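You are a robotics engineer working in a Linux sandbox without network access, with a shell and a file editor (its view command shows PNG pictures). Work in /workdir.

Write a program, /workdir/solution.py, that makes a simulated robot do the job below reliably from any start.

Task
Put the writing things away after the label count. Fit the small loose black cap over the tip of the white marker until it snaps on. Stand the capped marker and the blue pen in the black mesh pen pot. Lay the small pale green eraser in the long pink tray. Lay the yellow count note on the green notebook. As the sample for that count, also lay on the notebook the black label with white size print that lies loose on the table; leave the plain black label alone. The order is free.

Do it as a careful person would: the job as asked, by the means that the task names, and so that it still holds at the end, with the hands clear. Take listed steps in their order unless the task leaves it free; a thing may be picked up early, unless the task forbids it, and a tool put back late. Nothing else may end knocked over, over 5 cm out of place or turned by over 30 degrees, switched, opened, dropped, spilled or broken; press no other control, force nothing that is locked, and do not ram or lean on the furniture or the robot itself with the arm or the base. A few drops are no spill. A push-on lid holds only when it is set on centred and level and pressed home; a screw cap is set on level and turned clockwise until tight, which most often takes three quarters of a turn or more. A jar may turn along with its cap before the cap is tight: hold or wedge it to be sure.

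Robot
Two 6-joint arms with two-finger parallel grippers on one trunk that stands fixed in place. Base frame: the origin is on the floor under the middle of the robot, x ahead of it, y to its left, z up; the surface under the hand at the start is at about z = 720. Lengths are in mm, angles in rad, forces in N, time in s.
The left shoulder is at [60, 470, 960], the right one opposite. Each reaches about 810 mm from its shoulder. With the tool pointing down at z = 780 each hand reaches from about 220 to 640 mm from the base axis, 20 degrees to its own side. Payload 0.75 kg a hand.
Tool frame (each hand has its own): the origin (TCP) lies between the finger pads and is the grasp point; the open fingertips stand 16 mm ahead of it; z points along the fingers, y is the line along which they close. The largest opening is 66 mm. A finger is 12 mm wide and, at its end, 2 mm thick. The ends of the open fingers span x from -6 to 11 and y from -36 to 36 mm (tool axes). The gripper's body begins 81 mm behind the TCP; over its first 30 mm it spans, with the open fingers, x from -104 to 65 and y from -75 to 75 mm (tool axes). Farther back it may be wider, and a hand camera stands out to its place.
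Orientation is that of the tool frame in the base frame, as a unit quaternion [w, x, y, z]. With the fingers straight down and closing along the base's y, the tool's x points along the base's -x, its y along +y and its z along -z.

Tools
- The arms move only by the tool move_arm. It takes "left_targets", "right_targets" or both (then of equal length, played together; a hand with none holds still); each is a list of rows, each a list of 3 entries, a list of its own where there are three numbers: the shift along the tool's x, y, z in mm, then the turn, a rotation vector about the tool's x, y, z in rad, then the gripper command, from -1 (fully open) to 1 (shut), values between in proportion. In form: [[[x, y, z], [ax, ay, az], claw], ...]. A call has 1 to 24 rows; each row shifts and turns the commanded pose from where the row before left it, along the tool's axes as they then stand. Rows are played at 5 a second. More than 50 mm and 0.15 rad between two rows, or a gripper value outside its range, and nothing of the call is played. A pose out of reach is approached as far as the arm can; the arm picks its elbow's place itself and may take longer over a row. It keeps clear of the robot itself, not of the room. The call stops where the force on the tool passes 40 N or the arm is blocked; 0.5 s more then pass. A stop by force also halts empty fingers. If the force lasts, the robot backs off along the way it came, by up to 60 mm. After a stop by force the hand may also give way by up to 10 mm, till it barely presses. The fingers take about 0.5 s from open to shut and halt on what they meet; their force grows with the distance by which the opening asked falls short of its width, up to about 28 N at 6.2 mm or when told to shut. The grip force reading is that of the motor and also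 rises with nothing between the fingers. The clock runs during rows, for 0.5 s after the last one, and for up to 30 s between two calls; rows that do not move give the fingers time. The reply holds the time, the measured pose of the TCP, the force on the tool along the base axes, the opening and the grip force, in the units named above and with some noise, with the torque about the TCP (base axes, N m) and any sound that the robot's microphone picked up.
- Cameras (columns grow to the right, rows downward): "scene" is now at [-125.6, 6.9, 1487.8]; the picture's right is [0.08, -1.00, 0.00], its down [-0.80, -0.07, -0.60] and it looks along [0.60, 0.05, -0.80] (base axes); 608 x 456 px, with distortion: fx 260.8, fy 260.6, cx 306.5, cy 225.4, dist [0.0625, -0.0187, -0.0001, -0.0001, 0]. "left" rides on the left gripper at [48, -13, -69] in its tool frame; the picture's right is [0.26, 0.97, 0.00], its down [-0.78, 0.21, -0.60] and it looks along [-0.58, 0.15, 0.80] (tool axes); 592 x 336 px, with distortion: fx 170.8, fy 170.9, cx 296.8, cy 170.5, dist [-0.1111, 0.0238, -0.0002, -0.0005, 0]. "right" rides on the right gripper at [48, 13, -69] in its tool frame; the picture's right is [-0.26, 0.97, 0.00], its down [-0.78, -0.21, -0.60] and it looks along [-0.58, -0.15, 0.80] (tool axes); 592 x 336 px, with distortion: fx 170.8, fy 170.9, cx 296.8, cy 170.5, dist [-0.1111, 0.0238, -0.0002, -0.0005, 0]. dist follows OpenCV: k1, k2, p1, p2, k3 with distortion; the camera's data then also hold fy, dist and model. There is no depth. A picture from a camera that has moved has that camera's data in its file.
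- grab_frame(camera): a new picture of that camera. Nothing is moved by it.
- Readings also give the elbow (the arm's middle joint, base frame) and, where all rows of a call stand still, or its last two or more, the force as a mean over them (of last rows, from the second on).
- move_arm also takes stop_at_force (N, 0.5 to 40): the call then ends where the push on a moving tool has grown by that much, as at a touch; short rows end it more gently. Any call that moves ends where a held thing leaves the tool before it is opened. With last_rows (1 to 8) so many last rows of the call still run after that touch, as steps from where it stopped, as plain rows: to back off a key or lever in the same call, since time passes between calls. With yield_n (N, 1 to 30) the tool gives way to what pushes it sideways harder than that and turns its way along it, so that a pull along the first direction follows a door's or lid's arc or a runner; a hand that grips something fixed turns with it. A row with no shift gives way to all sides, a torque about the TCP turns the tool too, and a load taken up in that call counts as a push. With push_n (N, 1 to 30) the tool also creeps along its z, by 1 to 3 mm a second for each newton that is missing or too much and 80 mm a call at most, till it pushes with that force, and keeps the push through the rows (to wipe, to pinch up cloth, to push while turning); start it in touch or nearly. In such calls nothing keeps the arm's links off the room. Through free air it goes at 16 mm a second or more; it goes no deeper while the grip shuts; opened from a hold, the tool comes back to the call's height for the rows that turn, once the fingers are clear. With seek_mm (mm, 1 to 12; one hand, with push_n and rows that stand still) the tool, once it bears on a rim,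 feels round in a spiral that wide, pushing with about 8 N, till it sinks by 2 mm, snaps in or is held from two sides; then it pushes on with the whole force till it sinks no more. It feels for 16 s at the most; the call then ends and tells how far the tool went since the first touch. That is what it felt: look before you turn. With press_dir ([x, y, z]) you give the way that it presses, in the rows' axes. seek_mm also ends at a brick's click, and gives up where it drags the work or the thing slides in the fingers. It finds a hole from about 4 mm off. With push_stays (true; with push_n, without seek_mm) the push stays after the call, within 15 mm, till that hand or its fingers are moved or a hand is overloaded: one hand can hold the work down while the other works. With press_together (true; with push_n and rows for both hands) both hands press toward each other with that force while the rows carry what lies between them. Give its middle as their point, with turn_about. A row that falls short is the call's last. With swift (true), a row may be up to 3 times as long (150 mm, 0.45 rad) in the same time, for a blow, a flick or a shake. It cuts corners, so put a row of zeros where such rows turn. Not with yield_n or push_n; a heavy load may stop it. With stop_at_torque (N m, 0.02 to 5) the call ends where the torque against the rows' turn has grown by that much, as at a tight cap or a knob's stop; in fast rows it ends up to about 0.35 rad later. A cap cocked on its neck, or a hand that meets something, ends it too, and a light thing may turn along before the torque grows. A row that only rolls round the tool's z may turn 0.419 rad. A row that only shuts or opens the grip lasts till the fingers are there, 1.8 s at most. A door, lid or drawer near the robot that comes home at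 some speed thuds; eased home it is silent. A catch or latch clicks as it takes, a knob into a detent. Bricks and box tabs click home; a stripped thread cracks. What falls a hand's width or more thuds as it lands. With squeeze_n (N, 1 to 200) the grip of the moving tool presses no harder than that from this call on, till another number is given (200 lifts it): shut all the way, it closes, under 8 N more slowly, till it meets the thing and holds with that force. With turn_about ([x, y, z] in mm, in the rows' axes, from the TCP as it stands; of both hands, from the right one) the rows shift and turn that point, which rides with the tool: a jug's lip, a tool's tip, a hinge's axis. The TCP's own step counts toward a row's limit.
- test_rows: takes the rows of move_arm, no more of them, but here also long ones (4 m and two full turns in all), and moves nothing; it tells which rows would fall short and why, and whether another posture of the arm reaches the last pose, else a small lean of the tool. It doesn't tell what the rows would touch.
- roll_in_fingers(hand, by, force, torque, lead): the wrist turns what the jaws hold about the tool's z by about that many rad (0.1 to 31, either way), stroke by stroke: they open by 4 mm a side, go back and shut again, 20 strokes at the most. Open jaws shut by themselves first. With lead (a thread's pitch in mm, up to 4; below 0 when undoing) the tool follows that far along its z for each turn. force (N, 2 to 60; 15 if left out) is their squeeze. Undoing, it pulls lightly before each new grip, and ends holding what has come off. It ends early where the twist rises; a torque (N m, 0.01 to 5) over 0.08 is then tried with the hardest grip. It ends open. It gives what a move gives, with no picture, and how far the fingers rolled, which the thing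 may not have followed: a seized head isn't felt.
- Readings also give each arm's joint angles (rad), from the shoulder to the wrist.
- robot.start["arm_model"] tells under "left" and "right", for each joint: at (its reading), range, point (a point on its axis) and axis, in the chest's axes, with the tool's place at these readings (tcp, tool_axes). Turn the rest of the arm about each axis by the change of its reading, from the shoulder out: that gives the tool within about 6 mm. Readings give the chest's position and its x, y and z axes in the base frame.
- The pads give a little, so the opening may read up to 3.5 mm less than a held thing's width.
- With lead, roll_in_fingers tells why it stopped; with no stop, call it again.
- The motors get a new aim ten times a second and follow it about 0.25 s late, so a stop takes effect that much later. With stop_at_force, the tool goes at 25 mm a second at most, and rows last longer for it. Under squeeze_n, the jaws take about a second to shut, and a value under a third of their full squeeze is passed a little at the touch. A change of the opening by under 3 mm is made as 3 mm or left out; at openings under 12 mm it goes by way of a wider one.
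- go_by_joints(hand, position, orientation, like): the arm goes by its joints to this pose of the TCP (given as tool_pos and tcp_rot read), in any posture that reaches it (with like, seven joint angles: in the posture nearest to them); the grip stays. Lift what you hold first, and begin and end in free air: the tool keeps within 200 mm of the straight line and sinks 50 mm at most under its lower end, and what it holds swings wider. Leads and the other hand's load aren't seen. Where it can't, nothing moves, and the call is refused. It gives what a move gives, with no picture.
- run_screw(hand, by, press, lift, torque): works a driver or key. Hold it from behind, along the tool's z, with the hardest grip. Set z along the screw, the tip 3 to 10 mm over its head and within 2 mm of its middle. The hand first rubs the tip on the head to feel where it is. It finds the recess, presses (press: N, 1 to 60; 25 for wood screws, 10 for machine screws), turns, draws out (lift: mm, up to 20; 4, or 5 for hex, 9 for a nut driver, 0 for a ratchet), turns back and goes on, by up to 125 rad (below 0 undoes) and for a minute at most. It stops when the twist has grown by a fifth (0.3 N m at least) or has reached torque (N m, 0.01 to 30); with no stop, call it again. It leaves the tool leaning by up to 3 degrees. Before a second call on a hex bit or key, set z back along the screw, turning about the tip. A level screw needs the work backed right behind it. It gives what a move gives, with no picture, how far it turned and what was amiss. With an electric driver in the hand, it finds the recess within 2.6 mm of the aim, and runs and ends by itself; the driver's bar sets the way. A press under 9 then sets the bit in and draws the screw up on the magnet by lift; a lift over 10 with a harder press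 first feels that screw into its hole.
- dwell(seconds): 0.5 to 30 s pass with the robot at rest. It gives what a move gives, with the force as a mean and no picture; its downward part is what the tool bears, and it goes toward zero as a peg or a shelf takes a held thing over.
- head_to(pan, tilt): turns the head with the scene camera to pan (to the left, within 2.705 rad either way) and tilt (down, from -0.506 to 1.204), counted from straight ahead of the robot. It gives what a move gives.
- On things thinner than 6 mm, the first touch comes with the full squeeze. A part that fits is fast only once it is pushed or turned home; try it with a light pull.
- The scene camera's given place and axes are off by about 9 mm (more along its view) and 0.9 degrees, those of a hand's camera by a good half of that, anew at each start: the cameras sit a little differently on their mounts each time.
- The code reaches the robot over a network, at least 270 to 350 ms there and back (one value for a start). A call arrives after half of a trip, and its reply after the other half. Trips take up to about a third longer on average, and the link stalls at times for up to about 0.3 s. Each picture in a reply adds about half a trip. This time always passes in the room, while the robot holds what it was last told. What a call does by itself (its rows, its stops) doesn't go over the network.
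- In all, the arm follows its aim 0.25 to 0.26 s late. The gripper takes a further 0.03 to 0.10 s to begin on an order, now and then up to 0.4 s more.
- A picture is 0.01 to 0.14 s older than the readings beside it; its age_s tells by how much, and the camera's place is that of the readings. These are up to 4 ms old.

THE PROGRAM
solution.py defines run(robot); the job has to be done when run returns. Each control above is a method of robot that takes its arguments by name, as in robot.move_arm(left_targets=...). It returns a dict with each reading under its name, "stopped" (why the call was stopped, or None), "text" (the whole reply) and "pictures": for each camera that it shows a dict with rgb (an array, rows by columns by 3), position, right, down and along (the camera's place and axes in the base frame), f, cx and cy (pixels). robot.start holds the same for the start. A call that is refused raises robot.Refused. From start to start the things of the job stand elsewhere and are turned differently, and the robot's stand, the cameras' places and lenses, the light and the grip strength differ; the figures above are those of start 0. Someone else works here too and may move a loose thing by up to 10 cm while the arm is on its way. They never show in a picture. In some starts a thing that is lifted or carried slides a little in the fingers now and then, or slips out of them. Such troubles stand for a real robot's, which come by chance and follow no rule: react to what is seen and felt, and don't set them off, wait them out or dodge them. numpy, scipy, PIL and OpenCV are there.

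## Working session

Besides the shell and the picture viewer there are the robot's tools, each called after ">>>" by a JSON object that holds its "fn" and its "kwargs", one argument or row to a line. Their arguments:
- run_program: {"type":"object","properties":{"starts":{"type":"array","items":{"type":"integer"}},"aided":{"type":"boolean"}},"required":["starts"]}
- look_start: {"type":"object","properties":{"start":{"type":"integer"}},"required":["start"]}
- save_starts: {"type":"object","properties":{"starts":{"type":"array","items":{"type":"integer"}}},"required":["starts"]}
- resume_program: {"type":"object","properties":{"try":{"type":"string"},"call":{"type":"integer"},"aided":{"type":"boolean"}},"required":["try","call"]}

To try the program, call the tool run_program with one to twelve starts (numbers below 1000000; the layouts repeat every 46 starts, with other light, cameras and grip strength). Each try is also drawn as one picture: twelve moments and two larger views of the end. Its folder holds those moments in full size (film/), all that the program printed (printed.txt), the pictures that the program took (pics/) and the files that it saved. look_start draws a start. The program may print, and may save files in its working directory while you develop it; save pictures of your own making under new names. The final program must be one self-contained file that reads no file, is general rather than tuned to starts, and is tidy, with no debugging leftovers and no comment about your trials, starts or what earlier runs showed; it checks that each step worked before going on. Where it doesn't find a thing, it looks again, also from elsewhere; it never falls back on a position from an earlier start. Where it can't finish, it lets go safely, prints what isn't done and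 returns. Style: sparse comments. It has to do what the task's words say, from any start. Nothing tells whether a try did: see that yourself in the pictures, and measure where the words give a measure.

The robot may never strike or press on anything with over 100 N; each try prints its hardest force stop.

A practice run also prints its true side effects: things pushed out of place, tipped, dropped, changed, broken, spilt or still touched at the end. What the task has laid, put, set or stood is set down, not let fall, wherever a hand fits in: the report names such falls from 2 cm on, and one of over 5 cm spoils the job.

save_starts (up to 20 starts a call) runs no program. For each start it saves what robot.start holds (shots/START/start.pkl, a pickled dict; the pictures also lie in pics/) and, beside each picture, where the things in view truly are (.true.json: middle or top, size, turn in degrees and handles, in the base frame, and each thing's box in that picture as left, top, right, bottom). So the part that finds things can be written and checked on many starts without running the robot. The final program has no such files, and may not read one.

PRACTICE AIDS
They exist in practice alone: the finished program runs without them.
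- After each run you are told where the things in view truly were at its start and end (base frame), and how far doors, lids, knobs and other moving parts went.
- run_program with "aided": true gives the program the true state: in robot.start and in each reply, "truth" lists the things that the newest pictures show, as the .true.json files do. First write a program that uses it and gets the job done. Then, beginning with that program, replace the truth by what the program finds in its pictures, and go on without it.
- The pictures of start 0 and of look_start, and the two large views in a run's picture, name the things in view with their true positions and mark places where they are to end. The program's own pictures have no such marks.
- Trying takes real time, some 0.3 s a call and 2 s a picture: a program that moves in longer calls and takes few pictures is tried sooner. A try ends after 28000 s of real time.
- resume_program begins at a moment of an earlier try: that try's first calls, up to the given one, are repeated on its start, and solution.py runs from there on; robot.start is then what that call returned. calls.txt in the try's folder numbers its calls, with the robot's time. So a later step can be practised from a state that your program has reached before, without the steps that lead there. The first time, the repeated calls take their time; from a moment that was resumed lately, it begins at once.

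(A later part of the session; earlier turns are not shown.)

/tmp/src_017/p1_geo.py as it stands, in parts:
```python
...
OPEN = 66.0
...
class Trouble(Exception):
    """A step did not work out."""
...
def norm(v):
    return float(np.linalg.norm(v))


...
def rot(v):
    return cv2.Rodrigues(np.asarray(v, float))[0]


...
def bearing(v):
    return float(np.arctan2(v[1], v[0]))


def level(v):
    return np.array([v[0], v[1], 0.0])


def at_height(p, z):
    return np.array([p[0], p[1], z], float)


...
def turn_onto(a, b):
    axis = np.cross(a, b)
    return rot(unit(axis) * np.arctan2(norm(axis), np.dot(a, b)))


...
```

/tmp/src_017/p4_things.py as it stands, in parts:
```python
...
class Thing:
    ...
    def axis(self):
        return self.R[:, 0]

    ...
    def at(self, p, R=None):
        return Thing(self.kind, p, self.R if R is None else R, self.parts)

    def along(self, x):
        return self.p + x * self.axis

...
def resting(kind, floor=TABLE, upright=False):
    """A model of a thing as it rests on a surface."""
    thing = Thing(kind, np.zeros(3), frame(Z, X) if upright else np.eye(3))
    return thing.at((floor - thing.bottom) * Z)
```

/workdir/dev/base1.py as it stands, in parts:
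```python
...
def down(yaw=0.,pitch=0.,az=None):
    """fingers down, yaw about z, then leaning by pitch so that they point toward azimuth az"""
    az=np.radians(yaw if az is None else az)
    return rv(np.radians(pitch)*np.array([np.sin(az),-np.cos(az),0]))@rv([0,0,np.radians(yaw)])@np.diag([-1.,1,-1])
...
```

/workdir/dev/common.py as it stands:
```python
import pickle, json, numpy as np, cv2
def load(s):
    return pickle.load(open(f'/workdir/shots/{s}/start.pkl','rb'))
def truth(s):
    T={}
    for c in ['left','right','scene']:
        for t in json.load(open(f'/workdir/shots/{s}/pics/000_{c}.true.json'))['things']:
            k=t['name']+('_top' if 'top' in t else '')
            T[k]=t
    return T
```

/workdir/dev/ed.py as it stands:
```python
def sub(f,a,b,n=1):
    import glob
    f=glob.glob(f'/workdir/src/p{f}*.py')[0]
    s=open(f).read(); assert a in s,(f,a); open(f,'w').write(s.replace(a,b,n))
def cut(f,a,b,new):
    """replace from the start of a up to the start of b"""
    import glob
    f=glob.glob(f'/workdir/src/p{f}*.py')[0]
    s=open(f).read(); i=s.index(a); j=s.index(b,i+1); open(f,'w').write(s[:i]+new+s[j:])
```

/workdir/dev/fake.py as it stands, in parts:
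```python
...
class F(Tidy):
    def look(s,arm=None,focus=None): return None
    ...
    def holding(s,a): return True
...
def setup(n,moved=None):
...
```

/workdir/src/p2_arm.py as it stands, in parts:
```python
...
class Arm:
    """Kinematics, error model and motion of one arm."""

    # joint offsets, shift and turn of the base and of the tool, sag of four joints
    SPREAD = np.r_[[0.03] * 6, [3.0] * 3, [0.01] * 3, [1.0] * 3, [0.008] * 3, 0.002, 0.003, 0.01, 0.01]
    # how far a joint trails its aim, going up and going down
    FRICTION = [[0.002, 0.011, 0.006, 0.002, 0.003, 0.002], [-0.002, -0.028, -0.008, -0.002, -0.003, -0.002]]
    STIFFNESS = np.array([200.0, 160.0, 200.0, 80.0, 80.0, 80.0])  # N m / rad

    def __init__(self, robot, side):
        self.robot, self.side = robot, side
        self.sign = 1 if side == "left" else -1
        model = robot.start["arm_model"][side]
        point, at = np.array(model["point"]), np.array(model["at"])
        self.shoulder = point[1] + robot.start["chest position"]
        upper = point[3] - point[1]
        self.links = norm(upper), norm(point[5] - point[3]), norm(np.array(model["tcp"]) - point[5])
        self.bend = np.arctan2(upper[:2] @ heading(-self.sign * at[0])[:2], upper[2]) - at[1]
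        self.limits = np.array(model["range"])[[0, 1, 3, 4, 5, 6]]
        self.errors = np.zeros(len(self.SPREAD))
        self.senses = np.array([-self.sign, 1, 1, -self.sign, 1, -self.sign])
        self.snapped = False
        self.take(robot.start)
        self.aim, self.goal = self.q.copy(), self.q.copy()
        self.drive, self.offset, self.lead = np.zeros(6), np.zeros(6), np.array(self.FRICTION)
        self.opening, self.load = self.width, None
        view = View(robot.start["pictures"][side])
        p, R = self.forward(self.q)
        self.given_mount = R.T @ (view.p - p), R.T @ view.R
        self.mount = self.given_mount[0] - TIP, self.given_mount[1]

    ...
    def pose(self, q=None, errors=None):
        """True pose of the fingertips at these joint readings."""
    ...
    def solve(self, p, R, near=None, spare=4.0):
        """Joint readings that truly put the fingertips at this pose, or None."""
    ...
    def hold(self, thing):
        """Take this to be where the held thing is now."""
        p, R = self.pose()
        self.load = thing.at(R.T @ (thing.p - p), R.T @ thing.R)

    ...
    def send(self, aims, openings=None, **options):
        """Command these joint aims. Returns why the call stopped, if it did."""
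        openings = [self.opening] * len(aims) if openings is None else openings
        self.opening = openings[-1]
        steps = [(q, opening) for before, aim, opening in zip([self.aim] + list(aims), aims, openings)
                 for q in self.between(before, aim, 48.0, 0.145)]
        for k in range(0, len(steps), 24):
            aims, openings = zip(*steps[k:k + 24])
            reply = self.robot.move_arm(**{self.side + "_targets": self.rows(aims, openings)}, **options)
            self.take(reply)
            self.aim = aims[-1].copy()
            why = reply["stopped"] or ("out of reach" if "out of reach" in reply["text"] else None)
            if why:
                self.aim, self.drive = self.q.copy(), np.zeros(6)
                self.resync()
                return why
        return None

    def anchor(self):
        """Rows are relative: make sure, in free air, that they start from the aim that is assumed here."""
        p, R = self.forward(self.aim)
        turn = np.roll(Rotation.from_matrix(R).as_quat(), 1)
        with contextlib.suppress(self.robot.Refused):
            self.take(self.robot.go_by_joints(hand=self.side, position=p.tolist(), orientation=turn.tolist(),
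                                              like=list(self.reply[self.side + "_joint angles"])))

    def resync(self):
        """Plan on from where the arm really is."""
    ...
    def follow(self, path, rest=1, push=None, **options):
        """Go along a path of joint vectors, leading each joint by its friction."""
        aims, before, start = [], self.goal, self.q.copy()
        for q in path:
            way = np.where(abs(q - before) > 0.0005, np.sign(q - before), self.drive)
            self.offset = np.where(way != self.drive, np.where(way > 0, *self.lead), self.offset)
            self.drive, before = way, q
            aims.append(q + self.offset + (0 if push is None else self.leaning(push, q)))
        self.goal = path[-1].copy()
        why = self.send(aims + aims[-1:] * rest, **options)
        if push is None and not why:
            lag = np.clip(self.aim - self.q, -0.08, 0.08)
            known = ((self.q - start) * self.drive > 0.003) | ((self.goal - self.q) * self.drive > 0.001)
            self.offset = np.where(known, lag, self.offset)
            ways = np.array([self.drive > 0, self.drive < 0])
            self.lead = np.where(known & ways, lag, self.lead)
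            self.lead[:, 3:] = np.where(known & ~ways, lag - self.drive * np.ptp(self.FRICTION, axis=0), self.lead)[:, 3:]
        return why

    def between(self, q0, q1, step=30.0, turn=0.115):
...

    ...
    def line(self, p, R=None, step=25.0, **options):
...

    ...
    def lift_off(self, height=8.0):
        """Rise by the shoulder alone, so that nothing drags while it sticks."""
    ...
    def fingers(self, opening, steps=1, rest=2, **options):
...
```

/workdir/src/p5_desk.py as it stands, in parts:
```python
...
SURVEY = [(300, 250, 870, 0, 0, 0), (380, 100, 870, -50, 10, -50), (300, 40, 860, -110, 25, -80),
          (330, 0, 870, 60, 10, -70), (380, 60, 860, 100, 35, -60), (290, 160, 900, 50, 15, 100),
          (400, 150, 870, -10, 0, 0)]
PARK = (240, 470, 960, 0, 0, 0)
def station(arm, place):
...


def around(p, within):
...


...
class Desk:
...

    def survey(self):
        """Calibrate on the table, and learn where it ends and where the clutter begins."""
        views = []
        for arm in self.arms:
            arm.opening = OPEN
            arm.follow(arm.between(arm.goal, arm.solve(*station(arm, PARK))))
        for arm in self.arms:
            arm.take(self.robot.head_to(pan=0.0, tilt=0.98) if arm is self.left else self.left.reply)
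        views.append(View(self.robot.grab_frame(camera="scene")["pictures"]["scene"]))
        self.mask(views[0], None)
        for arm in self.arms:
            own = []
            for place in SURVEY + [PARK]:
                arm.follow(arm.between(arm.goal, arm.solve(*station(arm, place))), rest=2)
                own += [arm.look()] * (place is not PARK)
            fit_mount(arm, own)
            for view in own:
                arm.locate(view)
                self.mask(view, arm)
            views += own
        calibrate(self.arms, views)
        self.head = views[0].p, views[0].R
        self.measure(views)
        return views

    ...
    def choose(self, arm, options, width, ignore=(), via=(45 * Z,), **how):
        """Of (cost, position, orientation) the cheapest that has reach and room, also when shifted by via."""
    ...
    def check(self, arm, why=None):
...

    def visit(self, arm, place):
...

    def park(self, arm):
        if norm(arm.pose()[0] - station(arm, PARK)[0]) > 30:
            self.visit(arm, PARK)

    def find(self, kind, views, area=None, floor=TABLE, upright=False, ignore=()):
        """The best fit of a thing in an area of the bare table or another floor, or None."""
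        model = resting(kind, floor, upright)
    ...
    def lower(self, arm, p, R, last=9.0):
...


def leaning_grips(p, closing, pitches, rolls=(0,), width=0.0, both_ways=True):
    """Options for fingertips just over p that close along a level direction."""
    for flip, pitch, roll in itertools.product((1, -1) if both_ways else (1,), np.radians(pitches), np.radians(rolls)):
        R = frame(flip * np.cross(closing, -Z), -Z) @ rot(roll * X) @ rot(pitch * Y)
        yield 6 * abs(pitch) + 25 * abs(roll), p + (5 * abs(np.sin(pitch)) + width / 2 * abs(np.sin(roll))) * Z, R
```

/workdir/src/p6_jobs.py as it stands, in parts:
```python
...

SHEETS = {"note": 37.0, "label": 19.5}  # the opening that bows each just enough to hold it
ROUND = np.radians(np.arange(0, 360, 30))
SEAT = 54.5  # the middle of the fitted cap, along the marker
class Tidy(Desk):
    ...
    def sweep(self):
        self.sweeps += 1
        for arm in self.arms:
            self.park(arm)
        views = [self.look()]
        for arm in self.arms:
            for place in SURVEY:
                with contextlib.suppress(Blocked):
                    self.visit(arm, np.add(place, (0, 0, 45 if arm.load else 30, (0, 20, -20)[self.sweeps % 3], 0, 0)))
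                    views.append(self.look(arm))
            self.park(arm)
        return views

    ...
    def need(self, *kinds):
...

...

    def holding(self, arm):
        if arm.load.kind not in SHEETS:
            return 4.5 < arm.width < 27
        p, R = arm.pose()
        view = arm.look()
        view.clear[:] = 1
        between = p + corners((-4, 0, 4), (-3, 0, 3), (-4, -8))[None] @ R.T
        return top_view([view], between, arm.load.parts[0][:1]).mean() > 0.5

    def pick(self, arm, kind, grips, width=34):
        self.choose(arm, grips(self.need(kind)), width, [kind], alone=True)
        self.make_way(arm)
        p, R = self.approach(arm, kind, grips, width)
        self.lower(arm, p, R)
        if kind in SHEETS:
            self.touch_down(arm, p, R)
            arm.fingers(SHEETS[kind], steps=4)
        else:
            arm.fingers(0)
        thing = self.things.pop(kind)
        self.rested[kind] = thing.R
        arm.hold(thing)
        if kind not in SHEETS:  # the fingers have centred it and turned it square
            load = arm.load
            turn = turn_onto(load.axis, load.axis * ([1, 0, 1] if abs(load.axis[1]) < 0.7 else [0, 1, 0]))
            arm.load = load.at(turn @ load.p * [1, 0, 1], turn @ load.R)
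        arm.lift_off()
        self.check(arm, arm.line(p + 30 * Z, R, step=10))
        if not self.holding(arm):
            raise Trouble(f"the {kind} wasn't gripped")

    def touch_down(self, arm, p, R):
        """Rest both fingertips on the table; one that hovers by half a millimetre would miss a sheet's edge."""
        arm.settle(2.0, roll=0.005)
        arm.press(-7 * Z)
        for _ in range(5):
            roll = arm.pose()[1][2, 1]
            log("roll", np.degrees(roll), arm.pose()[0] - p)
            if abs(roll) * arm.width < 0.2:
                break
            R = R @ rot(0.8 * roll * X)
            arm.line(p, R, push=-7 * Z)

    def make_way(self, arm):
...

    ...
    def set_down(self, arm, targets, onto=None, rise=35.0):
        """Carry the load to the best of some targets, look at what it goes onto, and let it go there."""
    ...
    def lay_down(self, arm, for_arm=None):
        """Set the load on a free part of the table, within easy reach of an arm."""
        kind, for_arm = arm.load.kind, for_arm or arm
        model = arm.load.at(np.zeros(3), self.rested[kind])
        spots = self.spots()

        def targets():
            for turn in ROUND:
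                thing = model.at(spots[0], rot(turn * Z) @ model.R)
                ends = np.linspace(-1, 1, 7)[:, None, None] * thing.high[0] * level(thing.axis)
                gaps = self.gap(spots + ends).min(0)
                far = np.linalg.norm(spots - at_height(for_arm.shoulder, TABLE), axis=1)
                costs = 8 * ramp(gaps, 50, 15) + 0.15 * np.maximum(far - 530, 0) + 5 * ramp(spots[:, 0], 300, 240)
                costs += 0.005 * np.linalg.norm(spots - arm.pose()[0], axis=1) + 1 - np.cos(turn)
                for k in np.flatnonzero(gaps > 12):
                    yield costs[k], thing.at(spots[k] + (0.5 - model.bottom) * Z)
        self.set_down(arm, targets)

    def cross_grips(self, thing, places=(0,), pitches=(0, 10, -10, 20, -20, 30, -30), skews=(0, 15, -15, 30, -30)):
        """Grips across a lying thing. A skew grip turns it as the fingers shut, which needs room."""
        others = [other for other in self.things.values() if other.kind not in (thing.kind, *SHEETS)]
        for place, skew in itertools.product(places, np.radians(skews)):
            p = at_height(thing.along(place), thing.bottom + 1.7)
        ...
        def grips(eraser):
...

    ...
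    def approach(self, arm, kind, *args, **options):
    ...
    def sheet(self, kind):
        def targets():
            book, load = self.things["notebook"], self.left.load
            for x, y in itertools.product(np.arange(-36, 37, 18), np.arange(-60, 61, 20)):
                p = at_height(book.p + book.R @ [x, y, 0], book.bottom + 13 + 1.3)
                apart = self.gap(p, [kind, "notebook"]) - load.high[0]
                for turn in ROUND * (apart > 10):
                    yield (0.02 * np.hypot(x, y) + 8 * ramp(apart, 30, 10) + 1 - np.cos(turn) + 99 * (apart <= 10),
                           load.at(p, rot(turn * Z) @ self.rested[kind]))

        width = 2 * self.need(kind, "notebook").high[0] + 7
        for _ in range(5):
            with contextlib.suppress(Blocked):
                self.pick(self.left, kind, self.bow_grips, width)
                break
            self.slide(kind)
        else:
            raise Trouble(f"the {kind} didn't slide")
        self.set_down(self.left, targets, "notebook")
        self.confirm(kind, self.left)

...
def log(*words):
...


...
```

```bash
cd /workdir; cat dev/trace.py; cat dev/off.py; cat dev/replay.py; ls runs | tail -30; cp -r src /tmp/src_020
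```

```text
LOG=open('dbg.txt','w'); ROB=[None]; DEPTH=[0]
def log(*w):
    r=ROB[0]; print(f'[{len(r.log)}|{r.log[-1][2].get("time",0) if r.log else 0:.0f}]'+' '*DEPTH[0],*[np.round(x,2) if isinstance(x,(float,tuple,np.ndarray)) else x for x in w],file=LOG,flush=True)
def desc(t):
    if t is None: return 'None'
    s=f'{t.kind} {t.p} yaw {np.degrees(bearing(t.axis)):.0f} up {np.degrees(np.arcsin(np.clip(t.axis[2],-1,1))):.0f} m {t.match:.2f}'
    n=NAMES.get(t.kind.split()[-1]); T=ROB[0].truth
    return s+(f' true {T[n]["centre"]}' if n in T else '')
def wrap(cls,name,pre=None,post=None):
    f=getattr(cls,name)
    def g(s,*a,**k):
        if pre: pre(s,*a,**k)
        DEPTH[0]+=1
        try: r=f(s,*a,**k)
        except Exception as e:
            if pre: log('!!',name,type(e).__name__,e)
            raise
        finally: DEPTH[0]-=1
        if post: post(s,r,*a,**k)
        return r
    setattr(cls,name,g)
def lean(a): return f'{a.side} p {a.pose()[0]} lean {np.degrees(np.arccos(min(1,-a.pose()[1][2,2]))):.0f} w {a.width} g {a.grip} F {a.force}'
wrap(Tidy,'take_stock',lambda s,*a,**k:log('take_stock'),lambda s,r,*a,**k:[log('  ',desc(t),'DONE'*(n in s.done)) for n,t in s.things.items()])
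wrap(Tidy,'refind',None,lambda s,r,kind,*a,**k:log('refind',r,desc(s.things[kind])))
wrap(Tidy,'pick',lambda s,a,k,*x:log('pick',a.side,k),lambda s,r,a,*x:log('picked',lean(a)))
wrap(Tidy,'lower',None,lambda s,r,a,p,*x:log('lowered',lean(a),'miss',a.pose()[0]-p))
wrap(Tidy,'set_down',lambda s,a,*x,**k:log('set_down',a.side,a.load.kind),lambda s,r,a,*x,**k:log('set',lean(a)))
wrap(Tidy,'sight_load',None,lambda s,r,a,*x,**k:log('sight',a.side,r,'in hand',a.load.p,np.round(a.load.axis,3).tolist(),desc(a.held())))
wrap(Tidy,'holding',None,lambda s,r,a:log('holding',a.side,r,a.width))
wrap(Tidy,'confirm',lambda s,k,a:log('confirm',k),lambda s,r,k,a:log('confirmed',desc(s.things[k])))
for n in('slide','meet','hand_over','push_cap_home','recover','withdraw'):
    wrap(Tidy,n,lambda s,*a,n=n,**k:log(n))
wrap(Arm,'send',None,lambda s,r,*a,**k:[log('STOP',s.side,r)] if r else [log('heard',l) for l in s.reply['text'].split('\n') if 'heard' in l])
import sys,pickle,time,importlib; sys.path.insert(0,'/workdir/dev')
import glob,os
src=''.join(open(f).read() for f in sorted(glob.glob('/workdir/src/p*.py')))
exec(compile(src,'src','exec'))
np.set_printoptions(precision=1,suppress=True,linewidth=200)
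class Replay:
    def __init__(s,run):
        D=pickle.load(open(f'/workdir/runs/{run}/log.pkl','rb')); s.start=D['start']; s.log=D['log']; s.truth={}
        for rep in [s.start]+[l[2] for l in s.log]:
            for t in rep.get('truth') or []: s.truth.setdefault(t['name']+('_top' if 'top' in t else ''),t)
    def grab_frame(s,camera): return s.cur
    def views(s,arms):
        out=[]
        for n,kw,rep in s.log:
            if n=='grab_frame':
                s.cur=rep; c=kw['camera']
                out.append(View(rep['pictures'][c]) if c=='scene' else arms[c].look())
            elif 'left_tool_pos' in rep:
                for a in arms.values(): a.take(rep)
        return out
def lm_err(v,T):
    out=[]
    for n,z in(('lone size label',720.7),('tape tag',721),('stray blank label',720.7)):
        if n not in T: continue
        p=np.mean(T[n]['own_corners'],0) if 'own_corners' in T[n] else np.array(T[n]['centre'])
        if (v.p[2]-720)/norm(p-v.p)<0.55: continue
        G=grid(p[0]-25,p[0]+25,p[1]-25,p[1]+25,.5,z)
        if not v.sees(G).all(): continue
        o=v.sample(G).astype(float); d=np.linalg.norm(o-np.median(o.reshape(-1,3),0),axis=-1); b=(d>0.5*np.percentile(d,97)).astype(np.uint8)
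        n_,lab,st,ce=cv2.connectedComponentsWithStats(b); i=1+np.argmax(st[1:,4])
        mo=cv2.moments(cv2.convexHull(np.argwhere(lab==i).astype(np.int32)))
        if 200<mo['m00']/4<600: out.append((n[:4],np.array([mo['m10'],mo['m01']])/mo['m00']*.5-25))
    return out
def calibrated(run,cal=None):
    r=Replay(run); A={s:Arm(r,s) for s in('left','right')}
    c=pickle.load(open(f'/workdir/dev/{cal or run}.cal','rb'))
    for s,a in A.items(): a.errors,a.mount=c[s]
    V=r.views(A)
    if not cal: V[0].p,V[0].R=c['scene']
    return r,A,V
RUNS=[f'005_start{s}' for s in(0,1,4,9,11,16)]
def gauge(V,T): return np.r_[np.median([e for v in V[1:] for n,e in lm_err(v,T)],0),0]
def overlay(v,things,size=380,pad=14):
    uv=np.vstack([v.project(np.vstack(t.pieces())) for t in things]); c=(uv.min(0)+uv.max(0))/2; h=(uv.max(0)-uv.min(0)).max()/2+pad; s=size/2/h
    M=np.array([[s,0,size/2-s*c[0]],[0,s,size/2-s*c[1]]]); im=cv2.warpAffine(v.rgb[...,::-1],M,(size,size),flags=cv2.INTER_CUBIC)
    for t in things:
        for col,l,here,n in t.outline(v):
            for p in here: cv2.circle(im,tuple(np.int32((M@np.r_[p,1])*8)),8,(0,255,0) if t.kind!='notebook' else (0,0,255),-1,shift=3)
    cv2.putText(im,' '.join(f'{t.kind} {t.match:.2f}' for t in things),(2,12),0,.45,(0,255,255))
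    return im
def sheet(ims,cols,name='a'):
    ims=list(ims)+[np.zeros_like(ims[0])]*(-len(ims)%cols)
    cv2.imwrite(f'/workdir/dev/v/{name}.png',np.vstack([np.hstack(ims[i:i+cols]) for i in range(0,len(ims),cols)]))
def RV(run):
    """desk and views by call number (1-based, as in dbg.txt) of a full run"""
    r=Replay(run); d=Tidy(r); c=pickle.load(open(f'/workdir/runs/{run}/cal.pkl','rb')); V={}
    for a in d.arms: a.errors,a.mount=c[a.side]
    d.head=c['scene']; A={a.side:a for a in d.arms}; T={}
    for i,(n,kw,rep) in enumerate(r.log):
        for t in rep.get('truth') or []: T={**T,t['name']+('_top' if 'top' in t else ''):t}
        if n=='grab_frame':
            r.cur=rep; V[i+1]=v=d.look(A.get(kw['camera'])); v.T=T; v.cam=kw['camera']; v.poses={a.side:a.pose() for a in d.arms}
        elif 'left_tool_pos' in rep:
            for a in d.arms: a.take(rep)
    if c["scene"]: d.measure([v for i,v in V.items() if i<=38])
    return d,V
def full(v,things=(),s=1.0,tag=''):
    im=v.rgb[...,::-1].copy(); im[v.clear==0]=im[v.clear==0]//2+np.uint8([0,0,50])
    im=cv2.resize(im,None,fx=s,fy=s,interpolation=cv2.INTER_CUBIC)
    for t in things:
        for col,l,here,n in t.outline(v):
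            for p in here: cv2.circle(im,tuple(np.int32(np.clip((p+.5)*s-.5,-9999,9999)*8)),8,(0,255,0),-1,shift=3)
    cv2.putText(im,tag+' '+' '.join(f'{t.kind} {t.match:.2f}' for t in things),(2,12),0,.45,(0,255,255))
    out=np.zeros((int(336*s),int(592*s),3),np.uint8); h,w=min(im.shape[0],out.shape[0]),min(im.shape[1],out.shape[1]); out[:h,:w]=im[:h,:w]
    return out
def thing(k,p,yaw=0,up=False):
    m=resting(k,upright=up or k=='pot'); return m.at(at_height(p,p[2] if len(p)>2 else m.p[2]),rot(np.radians(yaw)*Z)@m.R)
def crop(v,things=(),box=(230,10,390,200),s=2,tag=''):
    c=v.clear; v.clear=np.ones_like(c); im=full(v,things,s,''); v.clear=c
    im=im[box[1]*s:box[3]*s,box[0]*s:box[2]*s].copy(); cv2.putText(im,tag,(2,12),0,.45,(0,255,255)); return im
"""re-run a run's own solution.py against its recorded replies"""
import pickle,os,tempfile
class End(BaseException): pass
class RR:
    class Refused(Exception): pass
    def __init__(s,run,last=9999):
        D=pickle.load(open(f'/workdir/runs/{run}/log.pkl','rb')); s.start=D['start']; s.log=D['log']; s.k=0; s.last=last
    def __getattr__(s,n):
        def f(**kw):
            if s.k>=min(s.last,len(s.log)): raise End
            m,kw0,rep=s.log[s.k]; assert m==n,(s.k,m,n); s.k+=1; return rep
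        return f
def replay(run,hook,last=9999):
    os.chdir(tempfile.mkdtemp()); G={}
    exec(compile(open(f'/workdir/runs/{run}/solution.py').read(),'sol','exec'),G)
    r=RR(run,last); G['Rec'].dump=lambda s:None; hook(G,r)
    try: G['run'](r)
    except End: pass
005_start11
005_start16
005_start4
005_start9
006_start0
007_start0
008_start0
009_start0
010_start0
011_start0
012_start1
013_start11
013_start16
013_start4
013_start9
014_start0
014_start1
015_start1
015_start9
016_start1
016_start16
016_start9
017_start11
018_start11
019_start2
019_start20
019_start38
019_start7
020_start0
020_start9
```

```bash
cd /workdir; cat dev/t.py; cat runs/019_start38/printed.txt | head -50; head -c 5000 runs/020_start0/printed.txt
```

```text
#TRACE
def lags(a,tag): log(tag,a.side,a.drive.astype(int),np.round(1000*(a.aim-a.q)).astype(int))
def face(t):
    c=np.array(t['own_corners']); return int(np.sign(np.cross(c[1]-c[0],c[2]-c[1])[2]))
def trials(d,r,kind,widths,rng):
    a=d.left; name=NAMES[kind]
    for w in widths:
        SHEETS[kind]=w; width=2*d.things[kind].high[0]+7
        try:
            for _ in range(4):
                try: d.pick(a,kind,d.bow_grips,width); break
                except Blocked: d.slide(kind)
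                except Trouble as e:
                    if 'gripped' not in str(e): raise
                    break
            t=r.truth[name]; p,R=a.pose(); log('LIFT',kind,w,((np.array(t['own_corners'])+d.G-p)@R).round().astype(int).tolist(),face(t))
            ok=t['centre'][2]>735
            def targets():
                for p in d.spots():
                    if d.gap(p,[kind])>50:
                        for turn in ROUND: yield 20*rng.random()+0.03*abs(norm(p-a.pose()[0])-120),a.load.at(p+1.3*Z,rot(turn*Z)@d.rested[kind])
            d.set_down(a,targets); v=d.look(a); t=r.truth[name]; e=norm((t['centre']+d.G-d.things[kind].p)[:2])
            log('RESULT',kind,w,'lifted',ok,'err',e,'face',face(t),'open',t['lies_open'],'top',t['top_z'])
            c=np.array(t['own_corners']); k=int(np.argmax([norm(c[i]-c[i-1]) for i in range(4)]))
            d.things[kind]=d.things[kind].at(at_height(c.mean(0)+d.G,720.3),rot(bearing(c[k]-c[k-1])*Z))
        except Trouble as e:
            log('FAIL',e); d.recover(); return
def run(robot):
    ROB[0]=r=Rec(robot); d=quick(r,Tidy); d.printed=True; rng=np.random.default_rng(1)
    try:
        for a in d.arms: a.anchor(); lags(a,'anchor'); a.opening=OPEN; a.follow(a.between(a.goal,a.solve(*station(a,PARK)))); lags(a,'park')
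        a=d.left
        for place in SURVEY+[PARK]: a.follow(a.between(a.goal,a.solve(*station(a,place))),rest=2); lags(a,'st')
        trials(d,r,'label',(19.5,19.5,19.5,16,16,16,13,13),rng)
        m=d.left if norm(d.things['marker'].p-d.left.shoulder)<600 else d.right
        d.pick(m,'marker',d.cross_grips); d.lay_down(m,d.right)
        trials(d,r,'note',(38,38,38,35,35),rng)
    finally: r.dump()
eraser: the eraser wasn't gripped
eraser: no room or reach for the right hand
label: the label wasn't gripped
label: the label slipped out
note: the note slipped out
note: the note wasn't gripped
eraser: no room or reach for the right hand
note: the note wasn't gripped
eraser: no room or reach for the right hand
eraser: no room or reach for the right hand
eraser: no room or reach for the right hand
Not done: eraser
```

```bash
cd /workdir; cat > /tmp/e1.py <<'EOF'
import sys; sys.path.insert(0,'/workdir/dev')
from ed import *
sub(2,"""    FRICTION = [[0.002, 0.011, 0.006, 0.002, 0.003, 0.002], [-0.002, -0.028, -0.008, -0.002, -0.003, -0.002]]""",
"""    FRICTION = [[0.003, -0.006, 0.002, 0.002, 0.002, 0.002], [-0.003, -0.04, -0.01, -0.002, -0.005, -0.002]]""")
cut(2,"            ways = np.array([self.drive > 0","        return why\n\n    def between","""            if norm(level(self.pose()[0] - self.shoulder)) > 330:  # shoulder and elbow also sag
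                ways = np.array([self.drive > 0, self.drive < 0])
                self.lead[:, 1:3] = np.where(known & ways, lag, self.lead)[:, 1:3]
""")
sub(2,"self.snapped = False\n","self.snapped, self.adrift = False, True\n")
sub(2,"self.aim, self.drive = self.q.copy(), np.zeros(6)\n","self.aim, self.drive, self.adrift = self.q.copy(), np.zeros(6), True\n")
sub(2,"""like=list(self.reply[self.side + "_joint angles"])))
""","""like=list(self.reply[self.side + "_joint angles"])))
            self.adrift = False
""")
cut(5,"        views = []\n        for arm in self.arms:\n            arm.opening = OPEN","        for arm in self.arms:\n            own = []","""        self.robot.head_to(pan=0.0, tilt=0.98)
        for arm in self.arms:
            arm.anchor()
            arm.opening = OPEN
            arm.follow(arm.between(arm.goal, arm.solve(*station(arm, PARK))))
        views = [self.look()]
""")
sub(5,"""            for place in SURVEY + [PARK]:
                arm.follow(arm.between(arm.goal, arm.solve(*station(arm, place))), rest=2)
                own += [arm.look()] * (place is not PARK)
""","""            for place in SURVEY:
                self.swing(arm, place)
                own.append(arm.look())
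            self.swing(arm, PARK)
""")
sub(5,"""            arm.follow(arm.between(arm.goal, arm.solve(*station(arm, PARK))))
""","""            self.swing(arm, PARK)
""")
sub(5,"""    def survey(self):""","""    def swing(self, arm, place):
        arm.follow(arm.between(arm.goal, arm.solve(*station(arm, place))), rest=2)

    def survey(self):""")
sub(5,"""            self.visit(arm, PARK)
""","""            self.visit(arm, PARK)
        if arm.adrift:
            arm.anchor()
""")
sub(5,"""        yield 6 * abs(pitch) + 25 * abs(roll), p + (5 * abs(np.sin(pitch)) + width / 2 * abs(np.sin(roll))) * Z, R""",
"""        low_corner = -7 * R[2, 0] * level(R[:, 0]) - (5 * abs(np.sin(pitch)) + width / 2 * abs(np.sin(roll))) * Z
        yield 6 * abs(pitch) + 25 * abs(roll), p - low_corner, R""")
sub(6,'"note": 37.0','"note": 38.0')
cut(6,"    def holding(self, arm):","    def touch_down",'''    def holding(self, arm):
        """A sheet can't be felt, so it counts as held till it has been set down."""
        return arm.load.kind in SHEETS or 4.5 < arm.width < 27

    def pick(self, arm, kind, grips):
        width = PICK_WIDTH[kind]
        self.choose(arm, grips(self.need(kind)), width, [kind], alone=True)
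        self.make_way(arm)
        for _ in range(3):
            if self.grasp(arm, kind, *self.approach(arm, kind, grips, width)):
                return
            log("missed", kind)
            self.doubt += 1
        raise Trouble(f"the {kind} wasn't gripped")

    def grasp(self, arm, kind, p, R):
        """Close on a thing and lift it. Tells whether it came along."""
        self.lower(arm, p, R)
        if kind in SHEETS:
            self.touch_down(arm, p, R)
            arm.fingers(SHEETS[kind], steps=4)
        else:
            arm.fingers(0)
        thing = self.things.pop(kind)
        self.rested[kind] = thing.R
        arm.hold(thing)
        if kind not in SHEETS:  # the fingers have centred it and turned it square
            load = arm.load
            turn = turn_onto(load.axis, load.axis * ([1, 0, 1] if abs(load.axis[1]) < 0.7 else [0, 1, 0]))
            arm.load = load.at(turn @ load.p * [1, 0, 1], turn @ load.R)
        arm.lift_off()
        why = arm.line(p + (42 if kind in SHEETS else 30) * Z, R, step=10)
        if kind in SHEETS:
            behind = self.find(kind, [self.look(arm)], around(thing.p, 12), thing.bottom, ignore=["notebook"])
            log("behind", behind and behind.merit)
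        else:
            behind = None if self.holding(arm) else thing
        if behind:
            self.things[kind], arm.load = behind, None
        else:
            self.check(arm, why)
        return not behind

''')
sub(6,'''ROUND = np''','''PICK_WIDTH = {"note": 52, "label": 32, "eraser": 34, "pen": 26, "marker": 30, "capped marker": 30, "cap": 34}
ROUND = np''')
sub(6,"        width = 2 * self.need(kind, \"notebook\").high[0] + 7\n","        self.need(kind, \"notebook\")\n")
sub(6,"self.pick(self.left, kind, self.bow_grips, width)","self.pick(self.left, kind, self.bow_grips)")
sub(6,"""        self.set_down(arm, targets)

""","""        self.set_down(arm, targets)
        thing = self.things[kind]
        model = resting(kind, upright=thing.upright)
        self.things[kind] = model.at(at_height(thing.p, model.p[2]), rot(bearing(thing.axis) * Z) @ model.R)

""")
EOF
python3 /tmp/e1.py; cd dev; cat > /tmp/l.py <<'EOF'
import sys; sys.path.insert(0,'/workdir/dev')
from fake import *
for n in range(40):
    d=setup(n); T=d.things
    f=lambda k:f"{T[k].p[:2].round()} {np.degrees(bearing(T[k].axis)):4.0f}" if k in T else '-'
    print(n,'near',round(d.near),'er',f('eraser'),'pot',T['pot'].p[:2].round(),'pen',f('pen'),'cap',T['cap'].p[:2].round(),'book',f('notebook'),'lab',f('label'))
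EOF
python3 /tmp/l.py
```

```text
0 near 230 er [ 372. -435.]    3 pot [ 447. -298.] pen [323.  41.]    8 cap [ 339. -180.] book [412. 297.]   27 lab [ 460. -150.]   20
1 near 180 er [ 288. -375.]  -33 pot [ 291. -198.] pen [254. -47.]  144 cap [ 289. -130.] book [293. 278.] -131 lab [ 410. -100.]   20
2 near 180 er [ 325. -122.]  -68 pot [ 373. -214.] pen [250.  70.]   58 cap [289. -80.] book [376. 254.]   81 lab [410. -50.]   20
3 near 180 er [235. -88.]  -14 pot [ 348. -222.] pen [309. 166.]   16 cap [289. -80.] book [373. 316.]  111 lab [410. -50.]   20
4 near 130 er [ 233. -240.]  125 pot [ 331. -185.] pen [225. -52.]    0 cap [ 239. -130.] book [261. 254.]  -80 lab [ 360. -100.]   20
5 near 180 er [341. -92.] -161 pot [ 330. -260.] pen [267.  99.]  126 cap [289. -80.] book [310. 338.]  -76 lab [410. -50.]   20
6 near 230 er [ 454. -309.]   -6 pot [ 422. -239.] pen [288.  63.]  130 cap [ 339. -130.] book [435. 302.]   24 lab [ 460. -100.]   20
7 near 230 er [ 278. -220.] -113 pot [ 395. -335.] pen [398. -81.]   -2 cap [ 339. -180.] book [389. 266.]   53 lab [ 460. -150.]   20
8 near 230 er [ 366. -365.] -156 pot [ 391. -249.] pen [320. -37.]  -29 cap [ 339. -180.] book [436. 301.]  -83 lab [ 460. -150.]   20
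9 near 180 er [ 291. -114.] -132 pot [ 340. -219.] pen [371.   0.]  -14 cap [289. -80.] book [289. 330.] -113 lab [410. -50.]   20
10 near 230 er [ 418. -355.]   46 pot [ 393. -208.] pen [411.  97.]  166 cap [ 339. -130.] book [355. 285.]   96 lab [ 460. -100.]   20
11 near 230 er [ 279. -431.] -145 pot [ 289. -277.] pen [ 368. -130.]  173 cap [ 339. -180.] book [425. 212.]   10 lab [ 460. -150.]   20
12 near 180 er [ 358. -163.]   76 pot [ 378. -244.] pen [233.  65.]   26 cap [ 289. -130.] book [317. 298.]  156 lab [ 410. -100.]   20
13 near 230 er [ 280. -443.]  -68 pot [ 330. -298.] pen [ 300. -142.]  173 cap [ 339. -180.] book [329. 233.]  -30 lab [ 460. -150.]   20
14 near 180 er [ 346. -282.]  -59 pot [ 357. -178.] pen [270.  31.] -113 cap [289. -80.] book [332. 342.] -102 lab [410. -50.]   20
15 near 180 er [ 348. -198.]  119 pot [ 340. -300.] pen [256.  -6.]   23 cap [ 289. -180.] book [299. 281.]   46 lab [ 410. -150.]   20
16 near 180 er [ 349. -405.]  104 pot [ 382. -324.] pen [247. -59.]   -1 cap [ 289. -180.] book [353. 130.]  -13 lab [ 410. -150.]   20
17 near 180 er [ 283. -349.]  176 pot [ 357. -272.] pen [311. -38.]  -83 cap [ 289. -130.] book [293. 309.]  -65 lab [ 410. -100.]   20
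18 near 230 er [ 263. -398.]    9 pot [ 432. -229.] pen [262. -37.] -120 cap [ 339. -180.] book [313. 174.]  151 lab [ 460. -150.]   20
19 near 230 er [ 258. -342.]  -49 pot [ 304. -265.] pen [294.  31.]  -37 cap [ 339. -180.] book [469. 164.]    6 lab [ 460. -150.]   20
20 near 180 er [ 337. -189.]  119 pot [ 314. -339.] pen [ 227. -117.]  -83 cap [ 289. -180.] book [302. 180.] -172 lab [ 410. -150.]   20
21 near 230 er [ 374. -360.]  -81 pot [ 415. -271.] pen [307. -52.]  -23 cap [ 339. -180.] book [358. 293.]  -44 lab [ 460. -150.]   20
22 near 230 er [ 260. -298.] -175 pot [ 425. -241.] pen [ 321. -102.]  148 cap [ 339. -180.] book [419. 203.]   37 lab [ 460. -150.]   20
23 near 180 er [ 269. -253.]  165 pot [ 368. -234.] pen [254.  13.] -167 cap [ 289. -130.] book [331. 239.]  163 lab [ 410. -100.]   20
24 near 230 er [ 340. -467.]  -63 pot [ 426. -382.] pen [272. -71.]   60 cap [ 339. -180.] book [431. 221.] -154 lab [ 460. -150.]   20
25 near 230 er [ 286. -281.]  145 pot [ 401. -233.] pen [260. -64.]   92 cap [ 339. -180.] book [409. 311.] -129 lab [ 460. -150.]   20
26 near 180 er [ 399. -319.]   35 pot [ 272. -273.] pen [226.   5.]  108 cap [ 289. -130.] book [344. 204.]  101 lab [ 410. -100.]   20
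27 near 230 er [ 277. -413.]  -79 pot [ 423. -324.] pen [300. -37.] -148 cap [ 339. -180.] book [426. 265.]  146 lab [ 460. -150.]   20
28 near 180 er [ 251. -186.] -140 pot [ 352. -221.] pen [356.  83.]  160 cap [ 289. -130.] book [308. 279.]   46 lab [ 410. -100.]   20
29 near 180 er [ 304. -329.]   65 pot [ 370. -126.] pen [238.  44.]    9 cap [289. -80.] book [340. 293.]   -4 lab [410. -50.]   20
30 near 230 er [ 454. -336.]  178 pot [ 348. -334.] pen [293.  16.] -123 cap [ 339. -180.] book [352. 268.]   34 lab [ 460. -150.]   20
31 near 230 er [ 330. -357.]   92 pot [ 308. -218.] pen [338.  57.]  170 cap [ 339. -130.] book [355. 244.]  111 lab [ 460. -100.]   20
32 near 230 er [ 285. -395.]    2 pot [ 420. -295.] pen [312.  28.]  165 cap [ 339. -180.] book [369. 197.] -132 lab [ 460. -150.]   20
33 near 230 er [ 324. -223.] -176 pot [ 410. -243.] pen [456.  58.]   -4 cap [ 339. -130.] book [402. 228.] -120 lab [ 460. -100.]   20
34 near 180 er [ 421. -300.]  144 pot [ 392. -216.] pen [315.  53.] -171 cap [ 289. -180.] book [359. 237.]  171 lab [ 410. -150.]   20
35 near 230 er [ 252. -306.]   17 pot [ 434. -320.] pen [281.  24.] -155 cap [ 339. -180.] book [355. 214.]   -5 lab [ 460. -150.]   20
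36 near 180 er [ 278. -294.]   63 pot [ 364. -231.] pen [224. -23.]  -38 cap [ 289. -130.] book [350. 361.]   11 lab [ 410. -100.]   20
37 near 180 er [ 281. -279.]  -20 pot [ 391. -246.] pen [253.  53.]  115 cap [289. -80.] book [320. 327.]  -10 lab [410. -50.]   20
38 near 180 er [ 238. -343.]  -27 pot [ 320. -294.] pen [308.  98.] -175 cap [289. -80.] book [328. 332.] -160 lab [410. -50.]   20
39 near 230 er [ 337. -215.] -106 pot [ 423. -269.] pen [269. -39.]   44 cap [ 339. -130.] book [402. 334.]  158 lab [ 460. -100.]   20
```

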